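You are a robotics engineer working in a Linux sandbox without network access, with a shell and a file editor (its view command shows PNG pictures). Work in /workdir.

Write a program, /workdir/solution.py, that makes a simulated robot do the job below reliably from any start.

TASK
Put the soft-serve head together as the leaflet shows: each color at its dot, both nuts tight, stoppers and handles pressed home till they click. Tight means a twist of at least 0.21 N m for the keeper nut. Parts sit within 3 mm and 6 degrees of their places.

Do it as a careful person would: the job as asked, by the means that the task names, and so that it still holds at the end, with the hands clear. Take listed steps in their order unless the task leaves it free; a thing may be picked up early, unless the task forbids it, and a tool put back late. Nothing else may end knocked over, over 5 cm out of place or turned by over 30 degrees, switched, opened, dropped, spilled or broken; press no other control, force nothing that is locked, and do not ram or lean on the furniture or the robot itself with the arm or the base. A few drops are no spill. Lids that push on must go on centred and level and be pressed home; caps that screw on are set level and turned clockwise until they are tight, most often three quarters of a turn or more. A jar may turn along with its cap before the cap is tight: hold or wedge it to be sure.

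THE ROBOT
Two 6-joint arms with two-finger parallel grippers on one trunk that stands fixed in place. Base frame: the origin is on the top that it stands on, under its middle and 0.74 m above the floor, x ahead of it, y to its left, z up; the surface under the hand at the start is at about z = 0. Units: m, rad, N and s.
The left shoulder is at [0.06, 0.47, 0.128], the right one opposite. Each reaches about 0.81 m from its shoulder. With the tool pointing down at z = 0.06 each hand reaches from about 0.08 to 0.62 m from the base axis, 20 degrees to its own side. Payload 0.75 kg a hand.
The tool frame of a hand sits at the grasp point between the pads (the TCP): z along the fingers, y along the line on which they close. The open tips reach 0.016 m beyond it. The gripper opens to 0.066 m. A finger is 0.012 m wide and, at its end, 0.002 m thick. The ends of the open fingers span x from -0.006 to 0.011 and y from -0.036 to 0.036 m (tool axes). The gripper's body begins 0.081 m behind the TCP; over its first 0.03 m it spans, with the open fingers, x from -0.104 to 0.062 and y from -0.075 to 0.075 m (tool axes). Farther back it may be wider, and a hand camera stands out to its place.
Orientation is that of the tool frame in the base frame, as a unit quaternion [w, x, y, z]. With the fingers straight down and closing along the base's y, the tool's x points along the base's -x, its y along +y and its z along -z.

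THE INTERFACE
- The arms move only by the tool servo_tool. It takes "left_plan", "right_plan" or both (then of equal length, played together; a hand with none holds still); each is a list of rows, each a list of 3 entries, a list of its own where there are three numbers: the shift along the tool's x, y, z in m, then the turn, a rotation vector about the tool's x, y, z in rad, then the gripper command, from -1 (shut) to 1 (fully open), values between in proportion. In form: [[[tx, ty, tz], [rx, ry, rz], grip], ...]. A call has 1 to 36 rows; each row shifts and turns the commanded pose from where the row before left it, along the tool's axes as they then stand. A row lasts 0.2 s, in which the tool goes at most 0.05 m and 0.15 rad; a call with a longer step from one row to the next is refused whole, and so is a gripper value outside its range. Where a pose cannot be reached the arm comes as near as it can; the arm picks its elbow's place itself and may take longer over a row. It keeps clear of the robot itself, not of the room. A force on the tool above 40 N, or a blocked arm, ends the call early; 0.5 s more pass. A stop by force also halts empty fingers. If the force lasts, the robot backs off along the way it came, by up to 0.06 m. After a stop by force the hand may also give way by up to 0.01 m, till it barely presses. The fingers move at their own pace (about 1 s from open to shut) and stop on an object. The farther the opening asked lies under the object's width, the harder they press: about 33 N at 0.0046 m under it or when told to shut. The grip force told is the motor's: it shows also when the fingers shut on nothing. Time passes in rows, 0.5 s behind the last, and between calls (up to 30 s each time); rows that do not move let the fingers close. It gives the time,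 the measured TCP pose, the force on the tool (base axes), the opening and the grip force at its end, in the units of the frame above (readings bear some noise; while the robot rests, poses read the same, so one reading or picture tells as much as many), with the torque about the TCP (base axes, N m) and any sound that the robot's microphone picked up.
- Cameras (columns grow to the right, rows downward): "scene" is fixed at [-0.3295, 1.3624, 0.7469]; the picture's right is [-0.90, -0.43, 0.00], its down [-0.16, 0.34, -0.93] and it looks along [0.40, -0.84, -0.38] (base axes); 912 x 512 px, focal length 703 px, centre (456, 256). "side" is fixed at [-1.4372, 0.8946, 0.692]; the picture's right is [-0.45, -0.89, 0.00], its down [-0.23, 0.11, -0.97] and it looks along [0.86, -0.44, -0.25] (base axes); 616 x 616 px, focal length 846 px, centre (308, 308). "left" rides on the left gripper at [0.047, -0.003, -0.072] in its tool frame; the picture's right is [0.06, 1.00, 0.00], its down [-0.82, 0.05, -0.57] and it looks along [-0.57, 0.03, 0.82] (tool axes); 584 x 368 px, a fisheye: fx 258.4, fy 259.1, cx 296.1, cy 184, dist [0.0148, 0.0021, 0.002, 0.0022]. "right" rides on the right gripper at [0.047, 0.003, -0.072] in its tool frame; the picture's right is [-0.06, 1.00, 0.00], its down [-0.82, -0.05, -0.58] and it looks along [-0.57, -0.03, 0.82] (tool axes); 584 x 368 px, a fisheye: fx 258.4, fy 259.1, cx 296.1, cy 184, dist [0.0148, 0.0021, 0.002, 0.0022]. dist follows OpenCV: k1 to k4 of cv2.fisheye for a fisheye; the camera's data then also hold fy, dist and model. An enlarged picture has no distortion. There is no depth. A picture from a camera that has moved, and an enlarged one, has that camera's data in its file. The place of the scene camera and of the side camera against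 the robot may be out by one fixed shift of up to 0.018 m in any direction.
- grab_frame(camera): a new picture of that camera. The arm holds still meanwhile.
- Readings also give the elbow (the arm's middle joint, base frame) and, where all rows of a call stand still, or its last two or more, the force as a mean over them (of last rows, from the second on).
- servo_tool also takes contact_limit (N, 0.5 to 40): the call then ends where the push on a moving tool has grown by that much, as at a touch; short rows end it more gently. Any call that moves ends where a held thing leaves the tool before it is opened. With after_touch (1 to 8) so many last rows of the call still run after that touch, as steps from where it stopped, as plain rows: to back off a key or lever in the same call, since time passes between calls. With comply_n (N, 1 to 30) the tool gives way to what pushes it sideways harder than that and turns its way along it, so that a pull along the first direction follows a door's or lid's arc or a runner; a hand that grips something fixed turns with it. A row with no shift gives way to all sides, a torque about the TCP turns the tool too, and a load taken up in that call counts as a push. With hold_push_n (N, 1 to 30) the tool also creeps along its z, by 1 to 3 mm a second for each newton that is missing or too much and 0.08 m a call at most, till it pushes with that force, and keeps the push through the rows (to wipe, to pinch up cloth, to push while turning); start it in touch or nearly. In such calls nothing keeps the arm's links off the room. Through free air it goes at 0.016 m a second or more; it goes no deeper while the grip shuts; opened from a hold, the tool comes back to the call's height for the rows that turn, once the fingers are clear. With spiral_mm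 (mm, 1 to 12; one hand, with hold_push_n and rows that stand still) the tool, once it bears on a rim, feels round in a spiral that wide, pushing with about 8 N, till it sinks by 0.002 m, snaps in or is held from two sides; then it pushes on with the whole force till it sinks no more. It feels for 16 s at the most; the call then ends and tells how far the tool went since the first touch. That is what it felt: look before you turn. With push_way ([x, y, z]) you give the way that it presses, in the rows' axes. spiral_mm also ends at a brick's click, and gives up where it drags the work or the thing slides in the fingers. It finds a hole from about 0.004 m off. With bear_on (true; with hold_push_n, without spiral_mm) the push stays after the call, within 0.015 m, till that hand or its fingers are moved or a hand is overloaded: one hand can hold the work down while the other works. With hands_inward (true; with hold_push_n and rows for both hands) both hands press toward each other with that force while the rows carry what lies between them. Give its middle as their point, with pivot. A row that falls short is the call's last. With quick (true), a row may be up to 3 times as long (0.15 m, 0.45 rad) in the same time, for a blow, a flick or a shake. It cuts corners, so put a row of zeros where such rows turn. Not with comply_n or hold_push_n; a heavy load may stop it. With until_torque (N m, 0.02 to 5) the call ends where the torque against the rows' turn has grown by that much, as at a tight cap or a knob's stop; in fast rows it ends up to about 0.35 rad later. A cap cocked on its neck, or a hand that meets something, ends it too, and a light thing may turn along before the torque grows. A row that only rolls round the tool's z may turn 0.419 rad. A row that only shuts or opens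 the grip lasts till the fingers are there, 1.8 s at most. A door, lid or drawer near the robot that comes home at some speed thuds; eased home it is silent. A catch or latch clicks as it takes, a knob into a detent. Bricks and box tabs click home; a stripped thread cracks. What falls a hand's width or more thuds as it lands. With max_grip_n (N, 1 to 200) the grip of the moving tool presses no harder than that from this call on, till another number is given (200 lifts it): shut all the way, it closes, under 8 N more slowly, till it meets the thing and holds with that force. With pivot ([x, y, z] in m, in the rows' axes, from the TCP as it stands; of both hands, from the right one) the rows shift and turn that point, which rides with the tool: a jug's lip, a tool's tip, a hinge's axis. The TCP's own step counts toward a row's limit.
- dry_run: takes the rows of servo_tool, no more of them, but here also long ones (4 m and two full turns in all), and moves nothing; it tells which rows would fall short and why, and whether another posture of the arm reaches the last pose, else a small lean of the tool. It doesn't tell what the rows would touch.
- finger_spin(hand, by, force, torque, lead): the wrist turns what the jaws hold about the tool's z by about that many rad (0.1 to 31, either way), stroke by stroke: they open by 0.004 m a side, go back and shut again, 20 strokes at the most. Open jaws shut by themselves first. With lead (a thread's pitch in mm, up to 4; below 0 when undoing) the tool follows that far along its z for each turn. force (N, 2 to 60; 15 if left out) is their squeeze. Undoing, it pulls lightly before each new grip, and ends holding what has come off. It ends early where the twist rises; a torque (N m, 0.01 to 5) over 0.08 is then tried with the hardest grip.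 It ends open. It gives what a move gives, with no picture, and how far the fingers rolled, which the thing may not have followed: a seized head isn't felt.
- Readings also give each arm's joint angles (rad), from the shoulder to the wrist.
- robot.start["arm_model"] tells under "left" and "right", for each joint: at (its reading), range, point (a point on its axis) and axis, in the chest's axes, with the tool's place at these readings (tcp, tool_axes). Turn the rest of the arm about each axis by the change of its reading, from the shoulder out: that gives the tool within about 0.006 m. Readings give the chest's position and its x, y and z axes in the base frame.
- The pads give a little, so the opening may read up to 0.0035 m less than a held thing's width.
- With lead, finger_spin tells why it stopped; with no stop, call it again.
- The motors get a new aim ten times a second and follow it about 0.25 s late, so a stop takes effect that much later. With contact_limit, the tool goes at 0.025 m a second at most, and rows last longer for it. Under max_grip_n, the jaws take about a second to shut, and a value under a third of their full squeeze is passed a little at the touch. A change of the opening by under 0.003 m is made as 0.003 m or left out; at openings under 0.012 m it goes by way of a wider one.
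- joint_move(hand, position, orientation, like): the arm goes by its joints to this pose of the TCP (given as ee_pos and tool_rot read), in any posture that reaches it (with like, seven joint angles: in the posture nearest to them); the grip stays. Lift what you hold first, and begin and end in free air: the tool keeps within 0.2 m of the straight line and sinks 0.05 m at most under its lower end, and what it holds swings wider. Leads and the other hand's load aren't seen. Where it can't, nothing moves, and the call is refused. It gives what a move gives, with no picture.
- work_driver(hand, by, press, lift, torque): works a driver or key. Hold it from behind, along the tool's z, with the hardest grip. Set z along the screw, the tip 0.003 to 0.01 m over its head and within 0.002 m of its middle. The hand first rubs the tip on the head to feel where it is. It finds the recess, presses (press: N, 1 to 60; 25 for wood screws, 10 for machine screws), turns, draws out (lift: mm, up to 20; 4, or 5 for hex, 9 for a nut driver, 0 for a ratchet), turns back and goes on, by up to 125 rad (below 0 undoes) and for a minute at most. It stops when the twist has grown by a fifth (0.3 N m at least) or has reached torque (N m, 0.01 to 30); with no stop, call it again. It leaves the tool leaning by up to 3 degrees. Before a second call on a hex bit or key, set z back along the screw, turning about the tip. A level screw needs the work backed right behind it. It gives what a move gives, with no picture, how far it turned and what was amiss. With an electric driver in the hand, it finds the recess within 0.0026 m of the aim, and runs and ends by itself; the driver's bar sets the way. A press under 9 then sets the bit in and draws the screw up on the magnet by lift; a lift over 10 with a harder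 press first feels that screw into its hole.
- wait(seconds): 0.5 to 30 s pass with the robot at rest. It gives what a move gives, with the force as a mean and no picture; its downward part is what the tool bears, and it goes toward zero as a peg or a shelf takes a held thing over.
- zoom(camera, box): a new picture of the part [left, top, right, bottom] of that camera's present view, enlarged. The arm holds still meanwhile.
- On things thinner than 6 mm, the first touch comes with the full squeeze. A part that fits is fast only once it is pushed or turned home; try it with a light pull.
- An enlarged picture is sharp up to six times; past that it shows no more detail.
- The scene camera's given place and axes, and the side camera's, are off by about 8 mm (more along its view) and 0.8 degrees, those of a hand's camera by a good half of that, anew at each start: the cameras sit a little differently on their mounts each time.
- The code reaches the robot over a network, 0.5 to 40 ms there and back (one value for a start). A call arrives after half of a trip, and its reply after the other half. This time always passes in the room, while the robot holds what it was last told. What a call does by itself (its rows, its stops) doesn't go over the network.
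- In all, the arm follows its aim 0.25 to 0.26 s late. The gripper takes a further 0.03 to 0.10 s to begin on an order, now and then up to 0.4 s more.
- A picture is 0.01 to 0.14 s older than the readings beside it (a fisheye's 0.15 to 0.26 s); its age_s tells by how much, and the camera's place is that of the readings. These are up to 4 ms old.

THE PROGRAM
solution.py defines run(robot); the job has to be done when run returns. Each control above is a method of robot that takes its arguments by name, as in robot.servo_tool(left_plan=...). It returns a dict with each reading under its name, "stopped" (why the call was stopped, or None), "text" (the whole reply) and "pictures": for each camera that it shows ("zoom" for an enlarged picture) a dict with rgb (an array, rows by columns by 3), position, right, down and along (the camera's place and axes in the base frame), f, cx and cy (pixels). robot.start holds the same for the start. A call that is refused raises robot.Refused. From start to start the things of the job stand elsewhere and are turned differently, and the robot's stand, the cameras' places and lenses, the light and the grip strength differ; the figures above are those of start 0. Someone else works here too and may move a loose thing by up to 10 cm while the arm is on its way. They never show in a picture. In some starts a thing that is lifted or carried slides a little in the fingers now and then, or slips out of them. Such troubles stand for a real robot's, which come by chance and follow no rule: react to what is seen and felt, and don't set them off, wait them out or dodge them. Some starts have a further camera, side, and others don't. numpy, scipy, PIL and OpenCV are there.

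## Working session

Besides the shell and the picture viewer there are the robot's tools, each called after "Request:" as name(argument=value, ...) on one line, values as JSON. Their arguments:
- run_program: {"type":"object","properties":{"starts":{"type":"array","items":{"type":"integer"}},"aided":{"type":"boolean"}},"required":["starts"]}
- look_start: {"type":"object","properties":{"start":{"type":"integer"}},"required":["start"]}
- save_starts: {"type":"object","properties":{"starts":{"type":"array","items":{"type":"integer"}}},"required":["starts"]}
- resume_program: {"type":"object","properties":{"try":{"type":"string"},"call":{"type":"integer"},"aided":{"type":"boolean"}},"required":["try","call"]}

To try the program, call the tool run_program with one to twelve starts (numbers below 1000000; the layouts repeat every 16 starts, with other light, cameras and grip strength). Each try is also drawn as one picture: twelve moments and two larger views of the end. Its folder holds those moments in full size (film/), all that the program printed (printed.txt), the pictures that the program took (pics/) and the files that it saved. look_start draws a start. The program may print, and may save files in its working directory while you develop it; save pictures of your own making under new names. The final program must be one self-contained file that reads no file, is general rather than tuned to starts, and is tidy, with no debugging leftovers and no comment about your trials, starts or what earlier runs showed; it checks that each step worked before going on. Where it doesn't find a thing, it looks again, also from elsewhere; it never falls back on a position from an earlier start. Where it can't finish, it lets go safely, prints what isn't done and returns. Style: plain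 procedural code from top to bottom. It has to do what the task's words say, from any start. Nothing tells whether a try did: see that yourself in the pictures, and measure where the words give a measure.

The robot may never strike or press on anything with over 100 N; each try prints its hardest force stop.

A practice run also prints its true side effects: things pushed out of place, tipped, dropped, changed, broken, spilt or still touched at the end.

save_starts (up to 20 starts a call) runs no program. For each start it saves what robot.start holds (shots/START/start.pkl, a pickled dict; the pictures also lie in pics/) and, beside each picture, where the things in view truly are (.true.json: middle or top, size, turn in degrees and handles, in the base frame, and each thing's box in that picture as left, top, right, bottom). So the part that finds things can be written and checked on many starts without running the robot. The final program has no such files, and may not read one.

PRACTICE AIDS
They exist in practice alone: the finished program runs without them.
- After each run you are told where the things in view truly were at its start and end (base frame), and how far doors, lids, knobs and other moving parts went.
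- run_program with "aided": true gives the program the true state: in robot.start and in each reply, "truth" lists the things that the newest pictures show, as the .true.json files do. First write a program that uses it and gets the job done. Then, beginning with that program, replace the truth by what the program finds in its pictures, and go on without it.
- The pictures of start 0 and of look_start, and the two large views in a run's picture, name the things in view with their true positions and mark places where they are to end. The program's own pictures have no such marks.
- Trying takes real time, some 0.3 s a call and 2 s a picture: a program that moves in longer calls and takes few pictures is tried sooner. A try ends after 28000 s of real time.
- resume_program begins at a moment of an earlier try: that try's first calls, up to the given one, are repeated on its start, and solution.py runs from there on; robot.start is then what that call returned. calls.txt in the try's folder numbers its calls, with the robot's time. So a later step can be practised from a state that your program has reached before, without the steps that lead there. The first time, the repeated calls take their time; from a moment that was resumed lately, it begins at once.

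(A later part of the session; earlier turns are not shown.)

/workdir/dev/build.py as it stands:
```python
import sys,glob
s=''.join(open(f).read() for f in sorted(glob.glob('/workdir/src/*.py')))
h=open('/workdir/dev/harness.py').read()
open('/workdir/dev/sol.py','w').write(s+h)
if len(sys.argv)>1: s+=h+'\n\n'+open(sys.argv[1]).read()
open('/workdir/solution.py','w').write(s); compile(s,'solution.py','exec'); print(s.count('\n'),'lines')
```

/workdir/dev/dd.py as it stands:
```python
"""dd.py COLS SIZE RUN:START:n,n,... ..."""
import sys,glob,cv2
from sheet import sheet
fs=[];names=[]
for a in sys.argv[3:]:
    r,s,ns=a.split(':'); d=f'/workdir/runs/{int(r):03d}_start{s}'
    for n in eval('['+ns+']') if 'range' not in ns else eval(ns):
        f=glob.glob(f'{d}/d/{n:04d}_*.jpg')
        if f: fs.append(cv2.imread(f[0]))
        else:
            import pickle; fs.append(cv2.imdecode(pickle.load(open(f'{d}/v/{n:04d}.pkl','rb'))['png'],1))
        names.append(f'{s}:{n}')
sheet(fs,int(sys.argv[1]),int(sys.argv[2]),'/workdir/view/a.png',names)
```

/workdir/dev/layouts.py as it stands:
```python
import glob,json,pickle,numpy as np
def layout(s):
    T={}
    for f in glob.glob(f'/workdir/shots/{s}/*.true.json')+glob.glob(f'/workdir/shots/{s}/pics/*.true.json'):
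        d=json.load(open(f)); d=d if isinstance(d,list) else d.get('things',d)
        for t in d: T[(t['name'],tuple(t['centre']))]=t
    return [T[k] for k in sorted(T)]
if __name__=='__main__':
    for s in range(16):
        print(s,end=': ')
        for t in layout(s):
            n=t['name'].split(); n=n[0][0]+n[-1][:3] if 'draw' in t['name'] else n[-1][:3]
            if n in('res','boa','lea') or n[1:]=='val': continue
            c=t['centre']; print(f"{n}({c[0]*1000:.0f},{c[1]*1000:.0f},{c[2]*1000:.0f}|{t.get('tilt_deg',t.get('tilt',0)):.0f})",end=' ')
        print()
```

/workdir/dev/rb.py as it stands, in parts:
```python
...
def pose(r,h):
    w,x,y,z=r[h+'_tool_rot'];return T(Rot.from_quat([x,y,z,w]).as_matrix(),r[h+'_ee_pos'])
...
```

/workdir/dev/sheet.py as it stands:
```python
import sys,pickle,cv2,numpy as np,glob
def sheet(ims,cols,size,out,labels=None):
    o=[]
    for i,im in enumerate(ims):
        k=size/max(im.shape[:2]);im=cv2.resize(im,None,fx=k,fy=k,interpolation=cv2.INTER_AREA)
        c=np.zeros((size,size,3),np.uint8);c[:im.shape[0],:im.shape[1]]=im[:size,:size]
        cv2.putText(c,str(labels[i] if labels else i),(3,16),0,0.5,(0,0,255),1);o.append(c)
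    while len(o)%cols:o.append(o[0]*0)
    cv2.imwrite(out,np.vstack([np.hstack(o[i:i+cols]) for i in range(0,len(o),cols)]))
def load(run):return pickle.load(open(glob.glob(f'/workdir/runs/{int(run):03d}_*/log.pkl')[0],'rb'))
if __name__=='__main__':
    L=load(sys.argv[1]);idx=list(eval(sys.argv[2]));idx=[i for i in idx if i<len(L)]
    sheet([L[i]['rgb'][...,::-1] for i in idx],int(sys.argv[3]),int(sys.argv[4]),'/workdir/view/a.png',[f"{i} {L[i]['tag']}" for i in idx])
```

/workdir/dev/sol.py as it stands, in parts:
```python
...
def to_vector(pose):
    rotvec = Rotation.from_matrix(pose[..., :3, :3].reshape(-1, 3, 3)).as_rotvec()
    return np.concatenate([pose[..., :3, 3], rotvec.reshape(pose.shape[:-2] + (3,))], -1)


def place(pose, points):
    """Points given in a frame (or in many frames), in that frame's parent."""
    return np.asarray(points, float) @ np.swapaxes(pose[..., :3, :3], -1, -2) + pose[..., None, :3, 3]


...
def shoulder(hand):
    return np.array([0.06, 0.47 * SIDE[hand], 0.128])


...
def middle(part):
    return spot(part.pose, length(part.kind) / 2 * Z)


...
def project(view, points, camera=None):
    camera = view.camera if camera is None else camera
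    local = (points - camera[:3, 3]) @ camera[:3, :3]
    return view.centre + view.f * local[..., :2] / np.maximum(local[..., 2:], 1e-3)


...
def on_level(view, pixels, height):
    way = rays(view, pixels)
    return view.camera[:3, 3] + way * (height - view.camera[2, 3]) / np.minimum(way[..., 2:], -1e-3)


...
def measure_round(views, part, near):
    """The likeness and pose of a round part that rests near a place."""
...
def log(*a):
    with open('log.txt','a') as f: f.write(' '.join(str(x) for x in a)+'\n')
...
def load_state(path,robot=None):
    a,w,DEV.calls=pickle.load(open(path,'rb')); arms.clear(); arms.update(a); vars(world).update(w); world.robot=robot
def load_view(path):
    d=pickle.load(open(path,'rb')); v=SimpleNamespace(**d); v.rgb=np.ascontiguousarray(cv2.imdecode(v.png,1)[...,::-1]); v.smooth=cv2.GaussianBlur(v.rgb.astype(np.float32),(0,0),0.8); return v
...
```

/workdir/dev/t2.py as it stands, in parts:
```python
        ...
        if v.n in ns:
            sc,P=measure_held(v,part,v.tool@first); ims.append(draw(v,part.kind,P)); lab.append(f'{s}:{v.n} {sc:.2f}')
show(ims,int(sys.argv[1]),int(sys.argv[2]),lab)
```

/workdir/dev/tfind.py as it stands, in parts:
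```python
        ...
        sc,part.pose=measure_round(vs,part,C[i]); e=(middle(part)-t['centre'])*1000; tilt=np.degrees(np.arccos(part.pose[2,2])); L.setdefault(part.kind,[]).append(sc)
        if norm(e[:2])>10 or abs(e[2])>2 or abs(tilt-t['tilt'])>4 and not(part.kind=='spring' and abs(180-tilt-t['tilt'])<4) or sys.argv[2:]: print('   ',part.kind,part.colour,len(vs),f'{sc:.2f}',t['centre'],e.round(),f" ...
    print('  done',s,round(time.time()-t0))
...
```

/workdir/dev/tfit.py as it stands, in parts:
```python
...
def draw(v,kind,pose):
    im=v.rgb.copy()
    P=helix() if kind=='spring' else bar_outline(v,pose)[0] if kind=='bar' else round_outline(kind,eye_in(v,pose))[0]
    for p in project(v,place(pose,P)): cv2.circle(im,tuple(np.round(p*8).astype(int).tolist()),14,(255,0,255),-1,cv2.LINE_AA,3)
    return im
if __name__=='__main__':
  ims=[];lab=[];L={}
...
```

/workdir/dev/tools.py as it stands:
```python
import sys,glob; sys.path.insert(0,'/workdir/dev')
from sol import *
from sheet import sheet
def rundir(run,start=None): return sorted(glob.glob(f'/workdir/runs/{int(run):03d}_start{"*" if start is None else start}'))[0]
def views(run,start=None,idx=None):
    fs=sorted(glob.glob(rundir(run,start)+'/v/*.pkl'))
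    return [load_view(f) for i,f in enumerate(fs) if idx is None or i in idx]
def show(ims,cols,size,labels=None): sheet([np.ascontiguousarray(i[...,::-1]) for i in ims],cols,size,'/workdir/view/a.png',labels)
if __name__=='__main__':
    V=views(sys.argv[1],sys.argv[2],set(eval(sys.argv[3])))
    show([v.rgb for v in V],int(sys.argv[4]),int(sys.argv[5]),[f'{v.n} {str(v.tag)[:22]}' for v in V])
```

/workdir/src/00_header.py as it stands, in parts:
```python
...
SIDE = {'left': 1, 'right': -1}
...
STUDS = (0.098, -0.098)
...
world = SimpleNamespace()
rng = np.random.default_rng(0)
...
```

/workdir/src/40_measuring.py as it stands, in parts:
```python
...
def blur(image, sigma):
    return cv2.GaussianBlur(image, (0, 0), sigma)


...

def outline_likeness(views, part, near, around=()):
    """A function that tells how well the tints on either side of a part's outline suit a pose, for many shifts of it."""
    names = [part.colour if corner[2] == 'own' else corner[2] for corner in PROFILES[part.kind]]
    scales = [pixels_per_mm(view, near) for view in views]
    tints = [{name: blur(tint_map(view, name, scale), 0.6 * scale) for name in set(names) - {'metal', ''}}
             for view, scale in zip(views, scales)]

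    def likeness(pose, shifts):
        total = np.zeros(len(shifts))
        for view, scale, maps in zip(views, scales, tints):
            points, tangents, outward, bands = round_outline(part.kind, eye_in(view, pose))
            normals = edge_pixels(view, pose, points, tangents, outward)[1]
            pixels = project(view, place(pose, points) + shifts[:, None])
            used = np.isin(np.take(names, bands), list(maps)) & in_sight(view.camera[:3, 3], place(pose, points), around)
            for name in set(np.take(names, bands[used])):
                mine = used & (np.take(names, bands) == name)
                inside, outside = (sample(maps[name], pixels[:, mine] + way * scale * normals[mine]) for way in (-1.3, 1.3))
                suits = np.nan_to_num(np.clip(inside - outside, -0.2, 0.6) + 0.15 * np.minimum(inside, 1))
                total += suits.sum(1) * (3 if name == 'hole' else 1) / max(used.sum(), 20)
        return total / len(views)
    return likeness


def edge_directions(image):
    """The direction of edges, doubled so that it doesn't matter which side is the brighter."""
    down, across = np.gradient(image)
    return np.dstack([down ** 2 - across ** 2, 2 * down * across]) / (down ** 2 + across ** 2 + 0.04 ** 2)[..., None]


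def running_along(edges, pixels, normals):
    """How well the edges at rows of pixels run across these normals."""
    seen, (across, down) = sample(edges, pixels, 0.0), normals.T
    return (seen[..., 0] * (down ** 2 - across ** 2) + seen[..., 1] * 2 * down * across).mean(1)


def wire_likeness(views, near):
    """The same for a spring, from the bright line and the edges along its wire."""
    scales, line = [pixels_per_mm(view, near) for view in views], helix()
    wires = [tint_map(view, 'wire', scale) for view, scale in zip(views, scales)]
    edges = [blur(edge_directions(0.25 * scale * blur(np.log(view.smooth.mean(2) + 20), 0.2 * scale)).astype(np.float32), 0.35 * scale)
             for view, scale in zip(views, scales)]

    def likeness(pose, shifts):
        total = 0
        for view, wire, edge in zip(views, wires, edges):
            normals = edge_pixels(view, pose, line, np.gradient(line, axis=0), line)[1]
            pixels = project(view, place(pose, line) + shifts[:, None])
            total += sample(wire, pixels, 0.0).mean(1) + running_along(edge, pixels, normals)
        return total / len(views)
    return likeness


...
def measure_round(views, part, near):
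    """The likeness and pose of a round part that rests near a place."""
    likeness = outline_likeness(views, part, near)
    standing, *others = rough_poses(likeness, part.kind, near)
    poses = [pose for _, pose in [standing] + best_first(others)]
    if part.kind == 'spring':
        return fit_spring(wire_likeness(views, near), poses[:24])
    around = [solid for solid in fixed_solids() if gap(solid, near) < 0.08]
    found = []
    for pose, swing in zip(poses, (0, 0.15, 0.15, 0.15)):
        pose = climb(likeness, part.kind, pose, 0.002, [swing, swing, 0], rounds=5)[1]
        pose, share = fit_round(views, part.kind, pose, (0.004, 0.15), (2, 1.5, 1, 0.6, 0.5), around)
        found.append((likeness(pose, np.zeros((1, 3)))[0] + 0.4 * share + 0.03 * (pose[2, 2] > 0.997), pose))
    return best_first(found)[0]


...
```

```bash
cd /workdir; sed -n 180,226p runs/021_start5/log.txt | cut -c1-170 | grep -v "candidates\|stroke"; cd dev; python3 - <<'E'
from tools import *
R=pickle.load(open(rundir(21,8)+'/rec.pkl','rb'))
for r in R:
    if 586<=r[7]<=600: print(r[7],r[5],r[1].round(2),r[2].round(2),r[6])
st=pickle.load(open('/workdir/shots/0/start.pkl','rb'))
for h in ('left','right'):
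    m=st['arm_model'][h]; print(h,[(j['range'],np.round(j['axis'],2).tolist()) for j in m['joints']] if 'joints' in m else m)
E
sed -n 590,596p /workdir/runs/021_start8/calls.txt | cut -c1-300
```

```text
   last look 111 1.12 [  0.7  -0.8  -1.6   2.2  17.7 -12.5] T[ 2.2  1.6 -1.4] tilt 2/0
   lower 3 [ 0.1 -0.6 -0.3] [-5.  0. -1.] [-0.4  0.1  1.5] 1.0
   grip 0.0262 0.028
   hold 112 1.00 foot [-0.4 -0.3  0.9] axis [-1.7  1.   0. ] 0.0262 T[ 2.5  0.1 -2. ] tilt 1/1
   carry 0.0 [ 1.35  0.01  2.32  0.01  0.85 -2.64]
   hold 113 1.05 foot [-0. -0.  0.] axis [0.  0.1 0. ] 0.0262 T[ 1.1  0.4 -2.4] tilt 1/1
   lower 4 [ 0.5 -0.3  0.4] [ 2. -0. -2.] [1.  0.1 1.8] 1.9
   sink 6.4/-0.1 4.8/0.2 3.6/-0.1 1.9/0.1 0.7/6.0 [-0.3  0.3  0.7]
examine nut black 0.89 [ 0.1211 -0.1989 -0.0001 -0.0337  0.0123  2.6197] False
===== nut black right ang 0 lean 2 cost 9.4 pick 0.1 end inf at [ 121. -199.   10.] rest [ 0.12 -0.2   0.  ] call 542 t=966 cpu=67 real=1171
   last look 116 1.15 [ 0.7 -0.3 -1.3  3.  -1.4  0.7] T[ 2.6  1.9 -1.1] tilt 1/0
   lower 4 [ 0.5  0.3 -0.2] [ 4.  3. -2.] [-0.1  0.3  2.8] 1.6
   grip 0.0262 0.028
   hold 117 0.90 foot [-0.8 -0.1  0.7] axis [0.4 0.8 0. ] 0.0262 T[ 3.1  0.6 -1.7] tilt 3/2
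   carry 0.0 [ 1.35 -0.01  2.34  0.    0.82 -2.1 ]
   hold 118 1.05 foot [ 0.1 -0.   0.4] axis [-2.  -0.3  0. ] 0.0262 T[ 0.3  1.7 -2.5] tilt 2/2
   lower 3 [-0.   0.3  0.4] [-4. -1. -6.] [0.  0.1 1.3] 1.0
   sink 6.4/0.3 5.6/-0.1 3.8/0.4 2.4/0.4 0.8/0.8 0.7/10.8 [0.1 0.9 0.7]
examine nut black 0.90 [ 0.1226 -0.1994 -0.0003 -0.0362 -0.0032  2.0931] False
===== nut black right ang 0 lean 2 cost 9.4 pick 0.1 end inf at [ 122. -199.   10.] rest [ 0.12 -0.2   0.  ] call 564 t=1010 cpu=72 real=1229
   last look 121 1.13 [ 0.1 -0.6 -1.3  6.5 21.1 -7.2] T[ 2.5  1.3 -1. ] tilt 2/0
   lower 4 [ 0.7  0.6 -0.2] [ 2.  0. -4.] [0.1 0.  1.8] 1.8
   grip 0.0262 0.028
   hold 122 0.92 foot [-1.1  0.1  0.9] axis [0. 0. 0.] 0.0262 T[ 2.7  0.9 -1.4] tilt 3/2
   carry 0.0 [ 1.35 -0.01  2.35  0.01  0.81 -1.59]
   hold 123 0.91 foot [-0.  -0.4  0.5] axis [-1.8  1.4  0. ] 0.0262 T[ 0.5  2.5 -2.9] tilt 2/2
   lower 4 [ 0.6  0.4 -0.1] [ 5. -2. -3.] [-0.1  0.6  1.2] 2.3
   sink 5.9/-1.1 4.5/-0.5 3.0/-0.4 1.8/-1.1 0.7/7.7 [ 0.6 -0.1  0.7]
examine nut black 0.92 [ 0.1226 -0.2017 -0.0002 -0.0116 -0.0286 -0.0066] False
===== nut black right ang 0 lean 2 cost 9.4 pick 0.1 end inf at [ 122. -202.   10.] rest [ 0.12 -0.2   0.  ] call 586 t=1054 cpu=77 real=1282
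   last look 126 0.82 [  0.1   0.1  -0.8 -14.3  -4.6 784.9] T[ 2.3  2.5 -0.5] tilt 2/0
   lower 6 [-0.7 -0.  -1.6] [-1. -3.  3.] [-0.2 -0.8  0.3] 1.1
   grip 0.0262 0.028
   hold 127 0.88 foot [-2.1 -0.   1.6] axis [2.1 0.2 0. ] 0.0262 T[ 0.8  2.  -2.3] tilt 1/1
   carry 0.05 [ 1.35  0.    2.34  0.    0.83 -0.64]
   hold 128 0.90 foot [-0.3 -0.2  0.2] axis [0.4 0.5 0. ] 0.0262 T[ 1.4  3.4 -2.5] tilt 1/1
   lower 3 [ 0.9 -0.8 -0.1] [-6.  2. -9.] [ 0.3 -0.1  2.1] 1.7
   sink 5.9/0.4 5.4/-0.2 4.0/-0.2 3.3/-0.6 1.5/-0.2 0.8/8.0 [0.7 2.  0.8]
examine nut black 0.95 [ 0.1219 -0.1996  0.0001 -0.0324 -0.0054  2.9649] False
===== nut black right ang 0 lean 1 cost 9.4 pick 0.1 end inf at [ 122. -200.   10.] rest [ 0.12 -0.2   0.  ] call 610 t=1091 cpu=82 real=1328
   last look 131 1.14 [-0.7  0.2 -0.7 44.7  2.4 -3. ] T[ 1.4  2.5 -0.5] tilt 0/0
   lower 4 [-0.2 -0.  -1.3] [-4.  1. -2.] [ 0.2 -0.5  0.3] 1.6
   grip 0.0267 0.028
   hold 132 0.97 foot [-1.2  0.   1.5] axis [-0.5 -0.4  0. ] 0.0267 T[ 3.3  2.4 -2.1] tilt 2/1
   carry 0.0 [ 1.36  0.01  2.32 -0.    0.85  2.63]
   hold 133 0.94 foot [-0.7 -0.1  0.7] axis [ 0.7 -0.  -0. ] 0.0262 T[ 2.7 -0.2 -2.1] tilt 2/2
   lower 3 [ 0.2 -0.1  0.9] [-3.  1.  4.] [-0.6  0.2  1.3] 1.4
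586 lower_onto [ 1.73 -0.03  2.52 -0.6   1.03 -1.11] [ 1.71 -0.04  2.53 -0.61  1.03 -1.13] False
587 lower_onto [ 1.74 -0.03  2.52 -0.61  1.03 -1.1 ] [ 1.72 -0.03  2.53 -0.61  1.03 -1.12] False
588 lower_onto [ 1.74 -0.03  2.52 -0.61  1.02 -1.1 ] [ 1.72 -0.03  2.53 -0.61  1.03 -1.11] False
589 take [ 1.74 -0.03  2.52 -0.61  1.02 -1.1 ] [ 1.72 -0.03  2.53 -0.62  1.02 -1.12] False
590 rise [ 1.74 -0.18  2.46 -0.55  1.21 -1.22] [ 1.73 -0.17  2.48 -0.56  1.19 -1.25] False
592 move_freely [ 1.03  0.27  2.27  1.71  0.83 -2.47] [ 1.03  0.28  2.26  1.69  0.83 -2.46] False
594 lower_onto [1.38 0.24 2.49 3.09 0.65 3.12] [ 1.32  0.25  2.48  2.89  0.63 -3.06] True
595 lower_onto [ 1.44  0.27  2.49 -3.01  0.7   3.02] [ 1.32  0.25  2.48  2.92  0.63 -3.06] True
596 lower_onto [ 1.49  0.31  2.49 -2.85  0.76  2.93] [ 1.32  0.25  2.48  2.93  0.64 -3.06] True
597 lower_onto [ 1.55  0.34  2.49 -2.71  0.8   2.84] [ 1.31  0.25  2.48  2.92  0.63 -3.05] True
598 lower_onto [ 1.61  0.38  2.48 -2.56  0.86  2.74] [ 1.3   0.25  2.49  2.92  0.64 -3.06] True
599 lower_onto [ 1.68  0.41  2.47 -2.41  0.91  2.65] [ 1.3   0.25  2.49  2.91  0.63 -3.06] True
600 lower_onto [ 1.76  0.46  2.46 -2.24  0.98  2.55] [ 1.28  0.24  2.5   2.89  0.61 -3.05] True
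left {'at': [1.05505, 0.35151, 0.0, 0.82013, 0.00017, 1.98566, 1.04894], 'range': [[-3.05433, 3.05433], [-1.81514, 1.22173], [0.0, 0.0], [0.03491, 3.10669], [-3.05433, 3.05433], [-1.8326, 2.19911], [-3.05433, 3.05433]], 'point': [[0.06, 0.47, -0.048], [0.06, 0.47, 0.0], [0.06, 0.47, 0.0], [0.1385, 0.3315, 0.2612], [0.2294, 0.1712, 0.3389], [0.2748, 0.091, 0.3778], [0.274, 0.0925, 0.273]], 'axis': [[0.0, 0.0, -1.0], [0.8699, 0.4932, 0.0], [0.0, 0.0, 0.0], [0.8699, 0.4932, 0.0], [-0.4544, 0.8016, -0.3886], [0.87, 0.4931, -0.0002], [0.008, -0.0136, 0.9999]], 'slides': [False, False, False, False, False, False, False], 'tcp': [0.2733, 0.0938, 0.1781], 'tool_axes': [[-1.0, 0.0053, 0.0072], [0.0054, 0.9999, 0.0135], [-0.0072, 0.0136, -0.9999]]}
right {'at': [1.05488, 0.28868, 0.0, 0.98821, 0.00017, 1.87955, 1.05016], 'range': [[-3.05433, 3.05433], [-1.81514, 1.22173], [0.0, 0.0], [0.03491, 3.10669], [-3.05433, 3.05433], [-1.8326, 2.19911], [-3.05433, 3.05433]], 'point': [[0.06, -0.47, -0.048], [0.06, -0.47, 0.0], [0.06, -0.47, 0.0], [0.1303, -0.3461, 0.2707], [0.2247, -0.1796, 0.3286], [0.272, -0.0963, 0.3576], [0.2712, -0.0977, 0.2529]], 'axis': [[0.0, 0.0, 1.0], [-0.8698, 0.4934, 0.0], [0.0, 0.0, 0.0], [-0.8698, 0.4934, 0.0], [0.4722, 0.8325, 0.2898], [-0.8698, 0.4933, 0.0001], [-0.0074, -0.0128, -0.9999]], 'slides': [False, False, False, False, False, False, False], 'tcp': [0.2705, -0.0989, 0.1579], 'tool_axes': [[-1.0, -0.004, 0.0067], [-0.004, 0.9999, -0.0128], [-0.0066, -0.0128, -0.9999]]}
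590 832.8 s servo_tool
591 832.8 s zoom
592 838.0 s servo_tool
593 838.1 s zoom
594 839.6 s servo_tool
595 841.0 s servo_tool
596 842.5 s servo_tool
```

```bash
cd /workdir/dev; python3 - <<'E'
from tools import *
from layouts import layout
for s in range(16):
    T=[t for t in layout(s) if 'head' in t['name'] or 'door' in t['name'] or 'leaf' in t['name']]
    d=glob.glob(f'/workdir/runs/021_start{s}/state0.pkl')+glob.glob(f'/workdir/runs/011_start{s}/state.pkl')+glob.glob(f'/workdir/runs/008_start{s}/state.pkl')
    if not d: print(s,'-',[(t['name'],t['centre']) for t in T]); continue
    load_state(d[0]); P=place(world.head,[[0,y,0] for y in STUDS])
    print(s,to_vector(world.head)[[0,1,5]].round(3),[[round(float(norm((p-shoulder(h))[:2])),3) for h in SIDE] for p in P],[(t['name'],t['centre']) for t in T][:1])
E
```

```text
0 [ 0.333 -0.001 -0.003] [[0.463, 0.629], [0.631, 0.46]] []
1 [ 0.333  0.099 -0.004] [[0.386, 0.721], [0.542, 0.544]] []
2 [0.274 0.05  0.001] [[0.386, 0.654], [0.56, 0.473]] [('soft-serve head leaflet', [0.516, -0.075, 0.133])]
3 [0.322 0.002 0.002] [[0.453, 0.628], [0.624, 0.457]] []
4 [ 0.331 -0.001  0.003] [[0.461, 0.628], [0.63, 0.46]] []
5 [0.332 0.101 0.002] [[0.384, 0.722], [0.54, 0.546]] []
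6 [0.279 0.052 0.   ] [[0.388, 0.657], [0.561, 0.477]] []
7 [ 0.324 -0.003 -0.001] [[0.459, 0.624], [0.629, 0.454]] []
8 [ 0.279 -0.047  0.002] [[0.473, 0.565], [0.653, 0.392]] []
9 [ 0.329 -0.048  0.012] [[0.498, 0.585], [0.672, 0.422]] []
10 [ 0.275 -0.05  -0.003] [[0.474, 0.561], [0.654, 0.387]] []
11 [0.28  0.004 0.007] [[0.428, 0.613], [0.605, 0.436]] [('soft-serve head leaflet', [0.57, -0.078, 0.133])]
12 [ 0.327 -0.1    0.006] [[0.542, 0.539], [0.719, 0.382]] []
13 [ 0.329  0.05  -0.001] [[0.419, 0.674], [0.583, 0.5]] []
14 [ 0.333  0.002 -0.006] [[0.461, 0.632], [0.628, 0.463]] []
15 [0.331 0.001 0.003] [[0.46, 0.63], [0.629, 0.461]] []
```

```bash
cd /workdir/dev; python3 dd.py 4 400 21:3:115,116,118,119,192,193,194,216
```

```text
(no output)
```

View /workdir/view/a.png

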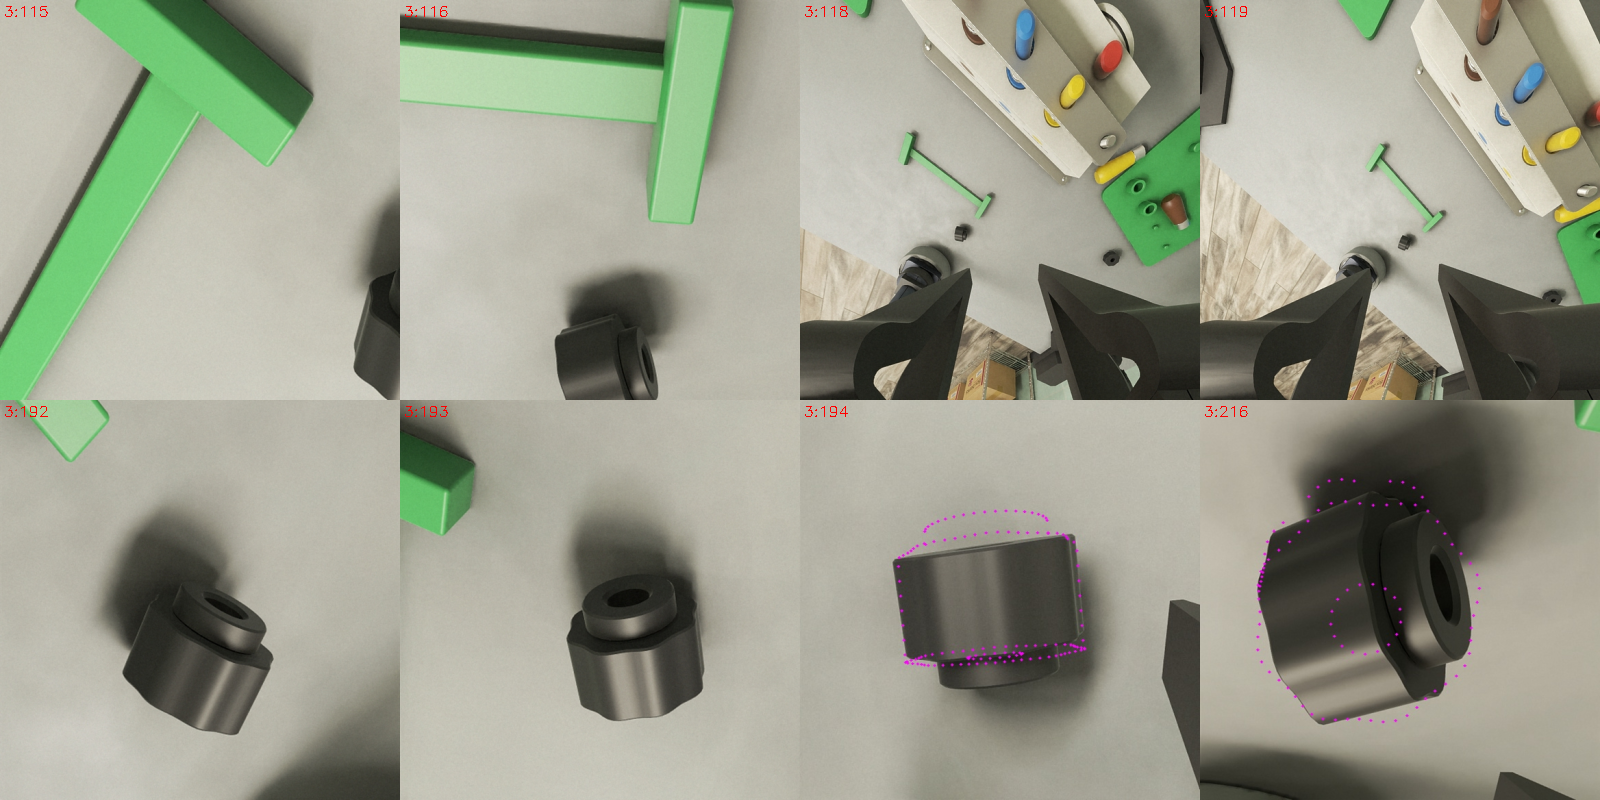

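```bash
cd /workdir/dev; cat > tnut.py <<'E'
from tfit import *
import random
def pairs(run,s,word):
    d=rundir(run,s); load_state(d+'/state0.pkl'); out=[]; prev=None
    drawn={int(os.path.basename(f)[:4]) for f in glob.glob(d+'/d/*')}
    for f in sorted(glob.glob(d+'/v/*.pkl')):
        v=SimpleNamespace(**pickle.load(open(f,'rb'))); cur=None
        if v.n not in drawn and v.f>900 and v.truth:
            for t in v.truth:
                if word in t['name'] and t['centre'][2]<.04 and np.abs(project(v,np.array(t['centre']))-292).max()<200: cur=(f,t)
        if cur and prev and norm(np.subtract(cur[1]['centre'],prev[1]['centre']))<.002: out.append((s,prev[0],cur[0],cur[1])); cur=None
        prev=cur
    return out
if __name__=='__main__':
  if not os.path.exists('nutpairs.pkl'): pickle.dump([p for s in (0,1,3,4,5,7,8,9,10,12) for p in pairs(21,s,'nut')],open('nutpairs.pkl','wb'))
  P=pickle.load(open('nutpairs.pkl','rb')); part=SimpleNamespace(kind='nut',colour='black',pose=None); ims=[];lab=[]; last=None; S=[]
  for s,a,b,t in P:
    if sys.argv[1]=='tilt' and t['tilt']<5: continue
    if s!=last: load_state(rundir(21,s)+'/state0.pkl'); last=s
    vs=[load_view(a),load_view(b)]; c=np.array(t['centre']); t0=time.time()
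    sc,part.pose=measure_round(vs,part,np.r_[c[:2]+rng.uniform(-.005,.005,2),.016]); tilt=np.degrees(np.arccos(part.pose[2,2])); S.append(sc)
    print(s,vs[0].n,f'{sc:.2f}',((middle(part)-c)*1000).round(1),f"{tilt:.0f}/{t['tilt']}",f"dir {np.degrees(np.arctan2(part.pose[1,2],part.pose[0,2])):.0f}" if tilt>10 else '',f'{time.time()-t0:.1f}s')
    if t['tilt']>5:
        for v in vs: ims.append(draw(v,'nut',part.pose)); lab.append(f'{s}:{v.n} {sc:.2f}')
  show(ims[:32],8,200,lab)
E
python3 tnut.py all
```

```text
0 48 1.12 [ 4.8 -1.9 -0.3] 0/0  1.7s
0 50 1.11 [ 5.1 -0.7  0.1] 0/0  1.6s
1 48 1.11 [ 0.8 -0.3 -0.8] 1/0  1.6s
1 50 1.10 [0.  0.5 0. ] 1/0  1.5s
3 48 1.12 [-5.1  1.1 -0.3] 0/0  1.6s
3 50 0.96 [-5.4  0.1 -0.4] 1/0  1.5s
3 120 0.46 [-9.   1.9 -2.1] 82/90 dir 3 1.6s
3 159 0.77 [-7.8  0.5 -0.3] 91/90 dir 115 1.7s
3 192 0.70 [-7.   0.4 -0.6] 90/90 dir 115 1.6s
3 200 0.83 [-7.   0.4 -1.1] 91/90 dir 115 1.6s
3 208 0.82 [-6.6  0.3 -1.6] 91/90 dir 115 1.6s
3 214 0.59 [-8.8  0.9 -1.6] 35/90 dir 1 1.6s
3 235 0.95 [-6.8  2.8  1.4] 90/90 dir 45 1.6s
3 240 0.60 [-6.1  2.3 -0.5] 91/90 dir 0 1.6s
3 245 0.62 [-6.7  2.3  0.2] 94/90 dir 0 1.5s
3 250 0.73 [-7.4  3.3 -1.7] 90/90 dir 108 1.6s
3 255 0.97 [-6.4  1.8  0.1] 89/90 dir 36 1.6s
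3 260 0.94 [-7.8  1.6 -0. ] 90/90 dir 36 1.5s
4 48 0.93 [ 1.6 -1.5 -0.8] 2/0  1.6s
4 50 0.91 [ 1.8 -1.7 -0. ] 3/0  1.6s
4 107 1.08 [ 0.8 -1.2  0.1] 1/0  1.5s
5 48 1.08 [ 1.3  2.  -1.6] 0/0  1.6s
5 50 0.91 [ 1.8  1.5 -1.1] 2/0  1.5s
5 100 1.01 [1.5 1.7 0. ] 1/0  1.5s
5 109 0.92 [ 1.5  2.2 -0.6] 2/0  1.5s
5 114 0.89 [ 1.9  2.3 -0.1] 2/0  1.5s
5 119 0.89 [ 2.4  1.8 -0.3] 2/0  1.5s
5 124 0.92 [ 2.3  2.5 -0.3] 2/0  1.5s
5 129 0.95 [1.7 2.4 0.2] 1/0  1.5s
5 134 1.11 [ 2.5  2.1 -0.2] 0/0  1.5s
5 141 0.97 [ 1.6  2.3 -0.7] 90/90 dir -10 1.5s
5 147 0.73 [ 2.8  2.  -0.1] 90/90 dir -5 1.5s
5 152 0.76 [2.1 2.3 0.2] 90/90 dir 1 1.5s
5 157 0.73 [2.1 2.4 0.1] 90/90 dir -0 1.5s
5 162 0.80 [2.2 2.8 0.1] 91/90 dir 0 1.5s
5 167 0.65 [2.2 2.7 3.5] 89/90 dir -180 1.5s
7 48 1.16 [-6.3 -2.3 -0.3] 1/0  1.5s
7 50 1.10 [-6.6 -3.2 -0.8] 1/0  1.5s
7 104 0.96 [-4.6 -0.8 -1.2] 51/51 dir 160 1.4s
8 48 0.62 [ 2.3  0.7 -0.9] 90/90 dir -179 1.5s
8 52 0.88 [ 3.   0.2 -1.1] 2/0  1.4s
9 48 0.94 [ 1.4  2.  -0.6] 2/0  1.5s
9 50 0.91 [ 1.  -0.7 -0.6] 2/0  1.4s
10 48 0.94 [-4.9  0.3  0.9] 33/31 dir -54 1.4s
10 50 0.88 [-4.1 -0.6  0. ] 2/0  1.6s
10 119 0.92 [-4.9 -0.6 -0.2] 3/0  1.5s
10 124 1.02 [-5.8 -0.8 -0.1] 1/0  1.4s
12 48 0.94 [ 1.8  1.8 -0.3] 3/0  1.6s
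12 50 0.92 [3.3 2.  0.2] 2/0  1.5s
```

```bash
cd /workdir && python3 - <<'E'
p='src/40_measuring.py'; s=open(p).read()
a=s.index('def edge_directions'); b=s.index('def wire_likeness'); blk=s[a:b]; s=s[:a]+s[b:]
blk=blk.replace('''def running_along''','''def edge_map(view, scale, gain):
    """The directions of a picture's edges, spread over about half a millimetre."""
    return blur(edge_directions(gain * scale * blur(np.log(view.smooth.mean(2) + 20), 0.2 * scale)).astype(np.float32), 0.35 * scale)


def running_along''')
s=s.replace('def outline_likeness',blk+'def outline_likeness')
a=s.index("    edges = [blur(edge_directions(0.25"); b=s.index("\n    def likeness",a)
s=s[:a]+"    edges = [edge_map(view, scale, 0.25) for view, scale in zip(views, scales)]\n"+s[b:]
s=s.replace('''             for view, scale in zip(views, scales)]

    def likeness(pose, shifts):
        total = np.zeros(len(shifts))
        for view, scale, maps in zip(views, scales, tints):''','''             for view, scale in zip(views, scales)]
    edges = [edge_map(view, scale, GAIN) for view, scale in zip(views, scales)]

    def likeness(pose, shifts):
        total = np.zeros(len(shifts))
        for view, scale, maps, edge in zip(views, scales, tints, edges):''')
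s=s.replace('''/ max(used.sum(), 20)
        return total''','''/ max(used.sum(), 20)
            if part.kind == 'nut' and used.sum() > 20:
                total += WEIGHT * running_along(edge, pixels[:, used], normals[used])
        return total''')
s=s.replace("for pose, swing in zip(poses, (0, 0.15, 0.15, 0.15)):","for pose, swing in zip(poses, [0] + [0.15] * (TRIES if part.kind == 'nut' else 3)):")
s+="\nGAIN, WEIGHT, TRIES = 0.5, 1.0, 8\n"
open(p,'w').write(s)
E
python3 dev/build.py >/dev/null; cd dev; python3 tnut.py tilt
```

```text
3 120 1.11 [-6.8  0.1 -0.7] 90/90 dir 115 3.2s
3 159 1.27 [-7.8  0.5 -0.3] 91/90 dir 115 3.2s
3 192 1.16 [-6.7  0.3 -0.6] 90/90 dir 114 3.4s
3 200 1.36 [-7.   0.4 -1.1] 91/90 dir 115 3.2s
3 208 1.35 [-6.6  0.3 -1.6] 91/90 dir 115 3.2s
3 214 0.92 [-7.2  0.8 -0.3] 90/90 dir 130 3.3s
3 235 1.54 [-6.8  2.7  1.4] 90/90 dir 45 3.2s
3 240 1.13 [-6.3  2.3 -0.1] 90/90 dir -1 3.2s
3 245 1.12 [-6.7  2.3  0.2] 94/90 dir 0 3.2s
3 250 1.20 [-7.4  3.3 -1.7] 90/90 dir 108 3.2s
3 255 1.46 [-6.4  1.8  0.2] 89/90 dir 36 3.1s
3 260 1.37 [-7.7  1.6  0.1] 90/90 dir 36 3.2s
5 141 1.46 [ 1.7  2.2 -0.5] 90/90 dir -10 3.2s
5 147 1.24 [2.6 2.  0.2] 90/90 dir -5 3.1s
5 152 1.26 [2.1 2.3 0.2] 90/90 dir 1 3.1s
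5 157 1.29 [ 2.1  2.4 -0.1] 90/90 dir -0 3.1s
5 162 1.26 [2.2 2.4 0.4] 90/90 dir 0 3.1s
5 167 1.27 [1.7 1.7 0.7] 91/90 dir -1 3.1s
7 104 1.61 [-4.6 -0.8 -1.2] 52/51 dir 160 3.0s
8 48 1.00 [ 2.2  1.1 -1.3] 90/90 dir -179 3.1s
10 48 1.44 [-4.9  0.3  1. ] 33/31 dir -54 3.1s
```

View /workdir/view/a.png

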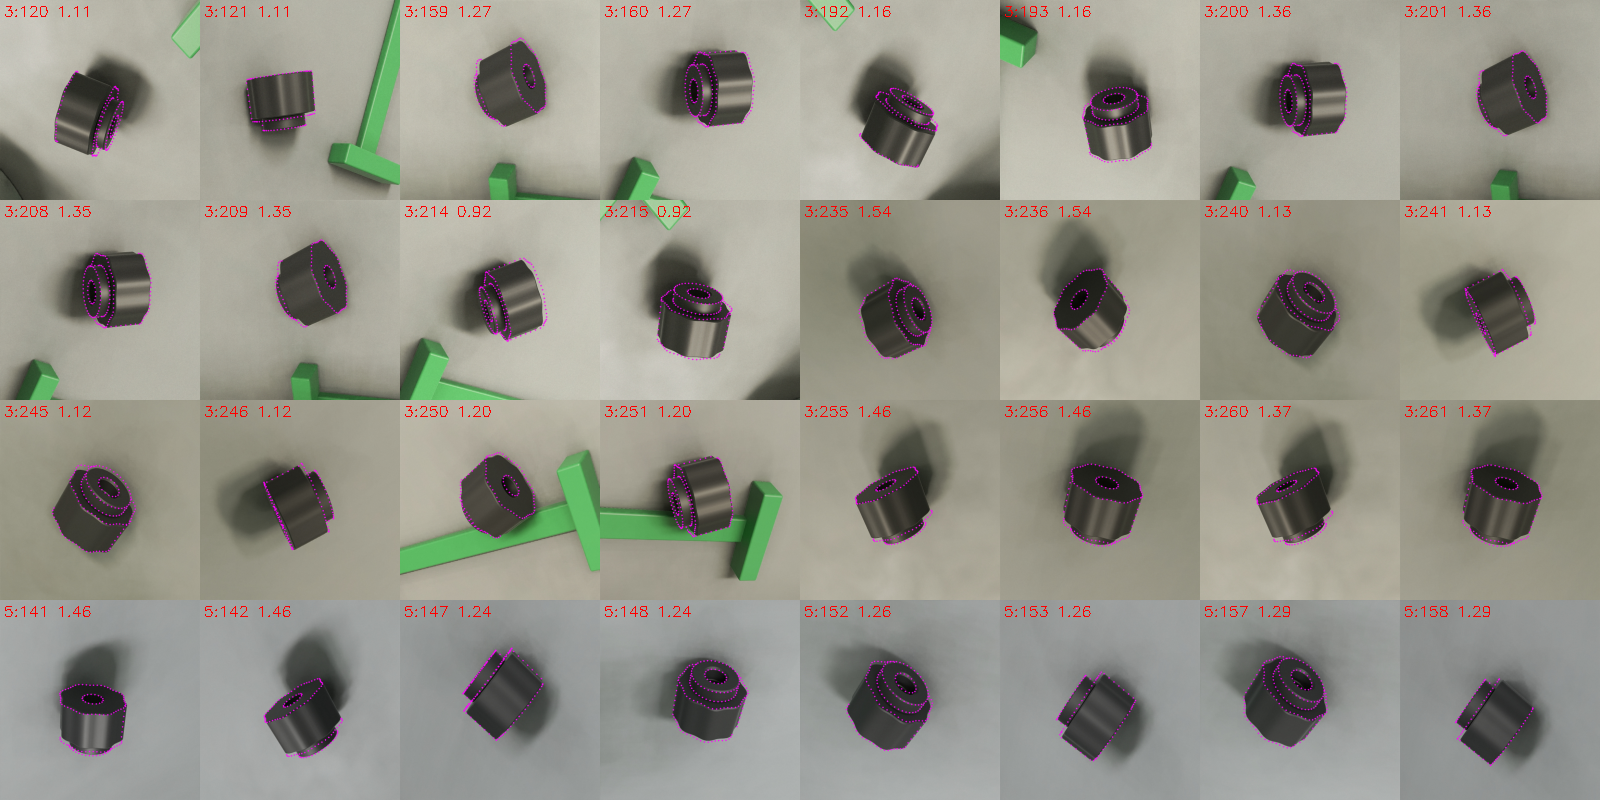

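```bash
cd /workdir/dev; python3 - <<'E'
from tfit import *
d=rundir(21,3); load_state(d+'/state9.pkl'); part=SimpleNamespace(kind='nut',colour='black',pose=None); V=[v for v in views(21,3,set(range(115,191))) if v.f>900]; out=[]
for a,b in zip(V[::2],V[1::2]):
    near=on_level(a,[292,292],.016); out.append((a.n,(near[:2]*1000).round().tolist(),round(float(measure_round([a,b],part,near)[0]),2)))
print(out)
E
python3 thold.py 21 "[4,5,8,10]" nut | cut -c1-130
```

```text
[(115, [161.0, -17.0], 0.45), (120, [120.0, -24.0], 1.11), (122, [444.0, -127.0], 0.2), (124, [457.0, -80.0], 0.2), (126, [56.0, -40.0], 0.47), (128, [321.0, -458.0], 0.04), (130, [438.0, -143.0], 0.47), (146, [396.0, 333.0], 0.81), (148, [390.0, 224.0], 0.71), (150, [392.0, 279.0], 0.79), (152, [140.0, -558.0], 0.52), (154, [346.0, -264.0], 0.56), (159, [114.0, -29.0], 1.26), (161, [49.0, -48.0], 0.4), (163, [400.0, -424.0], 0.64), (179, [353.0, -272.0], 0.66), (181, [396.0, 340.0], 0.87), (183, [137.0, -568.0], 0.33), (185, [390.0, 230.0], 0.93), (187, [402.0, 282.0], 0.85)]
4 105 nut 0 [1.46, 1.65, 1.64, 1.38] d [-1.7 -0.1  0.7] 1.4 T [ 3.1  0.5 -2.4] | 1.65 [ 0.   0.1 -0.1] 0.4s
4 106 nut 0 [1.5, 1.58, 1.53, 1.49] d [-1.7 -0.1  0.6] 1.5 T [ 2.9 -1.3 -1.5] | 1.61 [ 0.1  0.2 -0.1] 0.3s
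4 110 nut 0 [1.62, 1.6, 1.6, 1.57] d [-1.4  0.1  1.6] 0.2 T [-0.9  0.7 -3.6] | 1.60 [-0.1  0.1 -0.1] 0.4s
4 111 nut 0 [1.71, 1.69, 1.61, 1.68] d [-1.4  0.1  1.5] 0.3 T [ 1.5 -1.6 -2.4] | 1.69 [ 0.  -0.2 -0.1] 0.4s
4 114 nut 0 [1.6, 1.57, 1.54, 1.59] d [-0.5 -0.1  0.8] -1.4 T [ 2.1  0.1 -2.2] | 1.60 [-0.2  0.1 -0.6] 0.4s
4 115 nut 0 [1.62, 1.59, 1.42, 1.6] d [-0.5 -0.1  0.8] -1.4 T [ 1.4 -0.1 -1.9] | 1.63 [-0.1  0.2 -0.2] 0.4s
5 98 nut 0 [1.52, 1.67, 1.59, 1.66] d [-2.4 -0.2  1.8] 0.2 T [ 4.   0.6 -3.8] | 1.67 [-0.1  0.1  0.1] 0.4s
5 99 nut 0 [1.52, 1.64, 1.57, 1.54] d [-2.4 -0.2  1.8] 0.2 T [ 4.   3.2 -2.1] | 1.60 [-0.6 -0.1  0.5] 0.4s
5 103 nut 0 [1.58, 1.55, 1.52, 1.55] d [-1.   0.1  1.2] 0.0 T [ 2.9 -0.1 -1.3] | 1.55 [-0.  -0.2 -0.2] 0.4s
5 104 nut 0 [1.57, 1.54, 1.48, 1.54] d [-0.9  0.1  1.2] 0.1 T [ 2.5  2.3 -2.1] | 1.56 [ 0.1  0.2 -0.2] 0.4s
5 107 nut 0 [1.47, 1.6, 1.18, 1.59] d [-1.7 -0.   2.1] -2.8 T [ 0.2  2.4 -2.3] | 1.62 [-0.1  0.  -0.1] 0.4s
5 108 nut 0 [1.5, 1.6, 1.6, 1.46] d [-1.8 -0.   2.2] -2.8 T [ 0.1  1.9 -2.2] | 1.61 [-0. -0. -0.] 0.4s
5 112 nut 0 [1.75, 1.72, 1.71, 1.64] d [-0.8 -0.   0.9] 1.8 T [ 2.5  0.1 -2. ] | 1.71 [-0. -0.  0.] 0.4s
5 113 nut 0 [1.77, 1.75, 1.74, 1.59] d [-0.8 -0.   0.8] 1.8 T [ 1.2  0.5 -2.4] | 1.76 [-0.2 -0.1 -0.2] 0.4s
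5 117 nut 0 [1.63, 1.68, 1.67, 1.57] d [-1.2 -0.1  1.3] 1.6 T [ 3.3  0.2 -2.3] | 1.68 [-0.   0.1  0.1] 0.4s
5 118 nut 0 [1.79, 1.79, 1.76, 1.62] d [-1.1 -0.   1. ] 1.7 T [ 0.3  1.7 -2.4] | 1.78 [-0.1  0.  -0.1] 0.4s
5 122 nut 0 [1.68, 1.74, 1.75, 1.64] d [-1.6 -0.   1.4] 1.9 T [ 2.6  0.5 -1.9] | 1.74 [-0.  0.  0.] 0.4s
5 123 nut 0 [1.65, 1.63, 1.63, 1.48] d [-1.5  0.   1.3] 1.8 T [ 0.6  2.5 -2.8] | 1.64 [-0.1  0.1 -0.1] 0.4s
5 127 nut 0 [1.63, 1.62, 1.61, 1.46] d [-1.6  0.   1.6] -2.1 T [ 0.8  1.9 -2.2] | 1.61 [-0.3  0.2 -0.3] 0.4s
5 128 nut 0 [1.63, 1.63, 1.62, 1.63] d [-1.9 -0.1  1.8] -2.6 T [ 1.4  3.5 -2.6] | 1.63 [ 0. -0.  0.] 0.4s
5 132 nut 0 [1.69, 1.71, 1.6, 1.7] d [-1.8 -0.1  2. ] -0.1 T [ 3.8  2.4 -2.7] | 1.72 [ 0.  0. -0.] 0.4s
5 133 nut 0 [1.57, 1.66, 1.65, 1.52] d [-1.8 -0.2  2.2] -0.2 T [ 2.7 -0.2 -2.1] | 1.68 [ 0. -0. -0.] 0.4s
5 137 nut 0 [1.53, 1.65, 1.62, 1.65] d [-1.6 -0.1  1.7] 0.4 T [ 2.1  0.5 -2.4] | 1.66 [ 0.  -0.1 -0.1] 0.4s
5 150 nut 90 [1.38, 1.35, 1.3, 1.39] d [-0.9  0.2  0.3] -0.3 T [ 2.8  1.9 -1.5] | 1.35 [ 0.1 -0.  -0.2] 0.4s
5 151 nut 90 [1.38, 1.32, 1.32, 1.37] d [-1.1  0.2  0.5] 0.1 T [ 3.6  2.2 -1.4] | 1.37 [-0.1  0.   0.2] 0.4s
5 155 nut 90 [1.39, 1.36, 1.24, 1.37] d [ 0.1 -0.2 -0.5] -0.1 T [ 3.8  2.1 -1.6] | 1.36 [ 0.   0.  -0.1] 0.4s
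5 156 nut 90 [1.4, 1.37, 1.25, 1.37] d [ 0.1 -0.2 -0.4] -0.0 T [ 3.1  2.1 -2.2] | 1.38 [ 0.1 -0.  -0.2] 0.4s
5 160 nut 90 [1.39, 1.37, 1.36, 1.34] d [-0.7 -0.1  0.7] 0.3 T [ 3.   1.8 -1.5] | 1.36 [-0. -0.  0.] 0.4s
5 161 nut 90 [1.39, 1.36, 1.36, 1.35] d [-0.7 -0.1  0.8] 0.4 T [ 3.8  1.7 -2.1] | 1.37 [ 0.  0. -0.] 0.4s
5 165 nut 90 [1.42, 1.37, 1.21, 1.37] d [-0.8 -0.   0.7] 0.6 T [ 3.2  2.  -0.7] | 1.36 [ 0.3 -0.1 -0.5] 0.4s
5 166 nut 90 [1.41, 1.37, 1.21, 1.4] d [-0.8 -0.   0.8] 0.6 T [ 3.3  2.  -1.3] | 1.36 [ 0.2 -0.1 -0.3] 0.4s
8 123 nut 60 [1.28, 1.22, 1.22, 1.25] d [-0.1 -0.1 -0.1] 0.3 T [ 2.8  0.6 -1.3] | 1.30 [-0.1  0.1 -0. ] 0.3s
8 124 nut 60 [1.3, 1.31, 1.3, 1.27] d [-0.4 -0.2 -0.3] -2.2 T [ 0.1  1.  -0.2] | 1.31 [ 0.1 -0.3 -0.3] 0.3s
10 122 nut 15 [1.33, 1.42, 1.41, 1.45] d [-2.6 -0.   3.1] -2.8 T [-8.   1.3 -2.5] | 1.45 [0. 0. 0.] 0.3s
10 123 nut 15 [1.5, 1.62, 1.62, 1.46] d [-2.2 -0.1  2.7] -2.3 T [-4.4  1.7 -2.6] | 1.64 [-0.   0.5 -0.4] 0.3s
10 127 nut 0 [1.51, 1.6, 1.6, 1.5] d [-1.5 -0.1  1.2] 1.7 T [-5.2 -2.2 -2. ] | 1.60 [-0.  0.  0.] 0.3s
10 128 nut 0 [1.55, 1.59, 1.58, 1.43] d [-1.5 -0.   1.1] 1.7 T [-3.7  0.1 -2.8] | 1.58 [-0.1  0.   0.1] 0.3s
10 131 nut 0 [1.67, 1.7, 1.62, 1.54] d [-1.8 -0.2  2. ] -0.2 T [-4.5 -0.3 -2.6] | 1.70 [0.1 0.1 0.1] 0.3s
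10 132 nut 0 [1.52, 1.58, 1.62, 1.54] d [-1.8 -0.2  1.9] -0.3 T [-7.4 -1.5 -2.2] | 1.63 [ 0. -0.  0.] 0.3s
10 134 nut 0 [1.53, 1.57, 1.63, 1.52] d [-1.8 -0.3  1.9] -0.3 T [-7.2 -0.7 -2.3] | 1.63 [-0. -0. -0.] 0.3s
```

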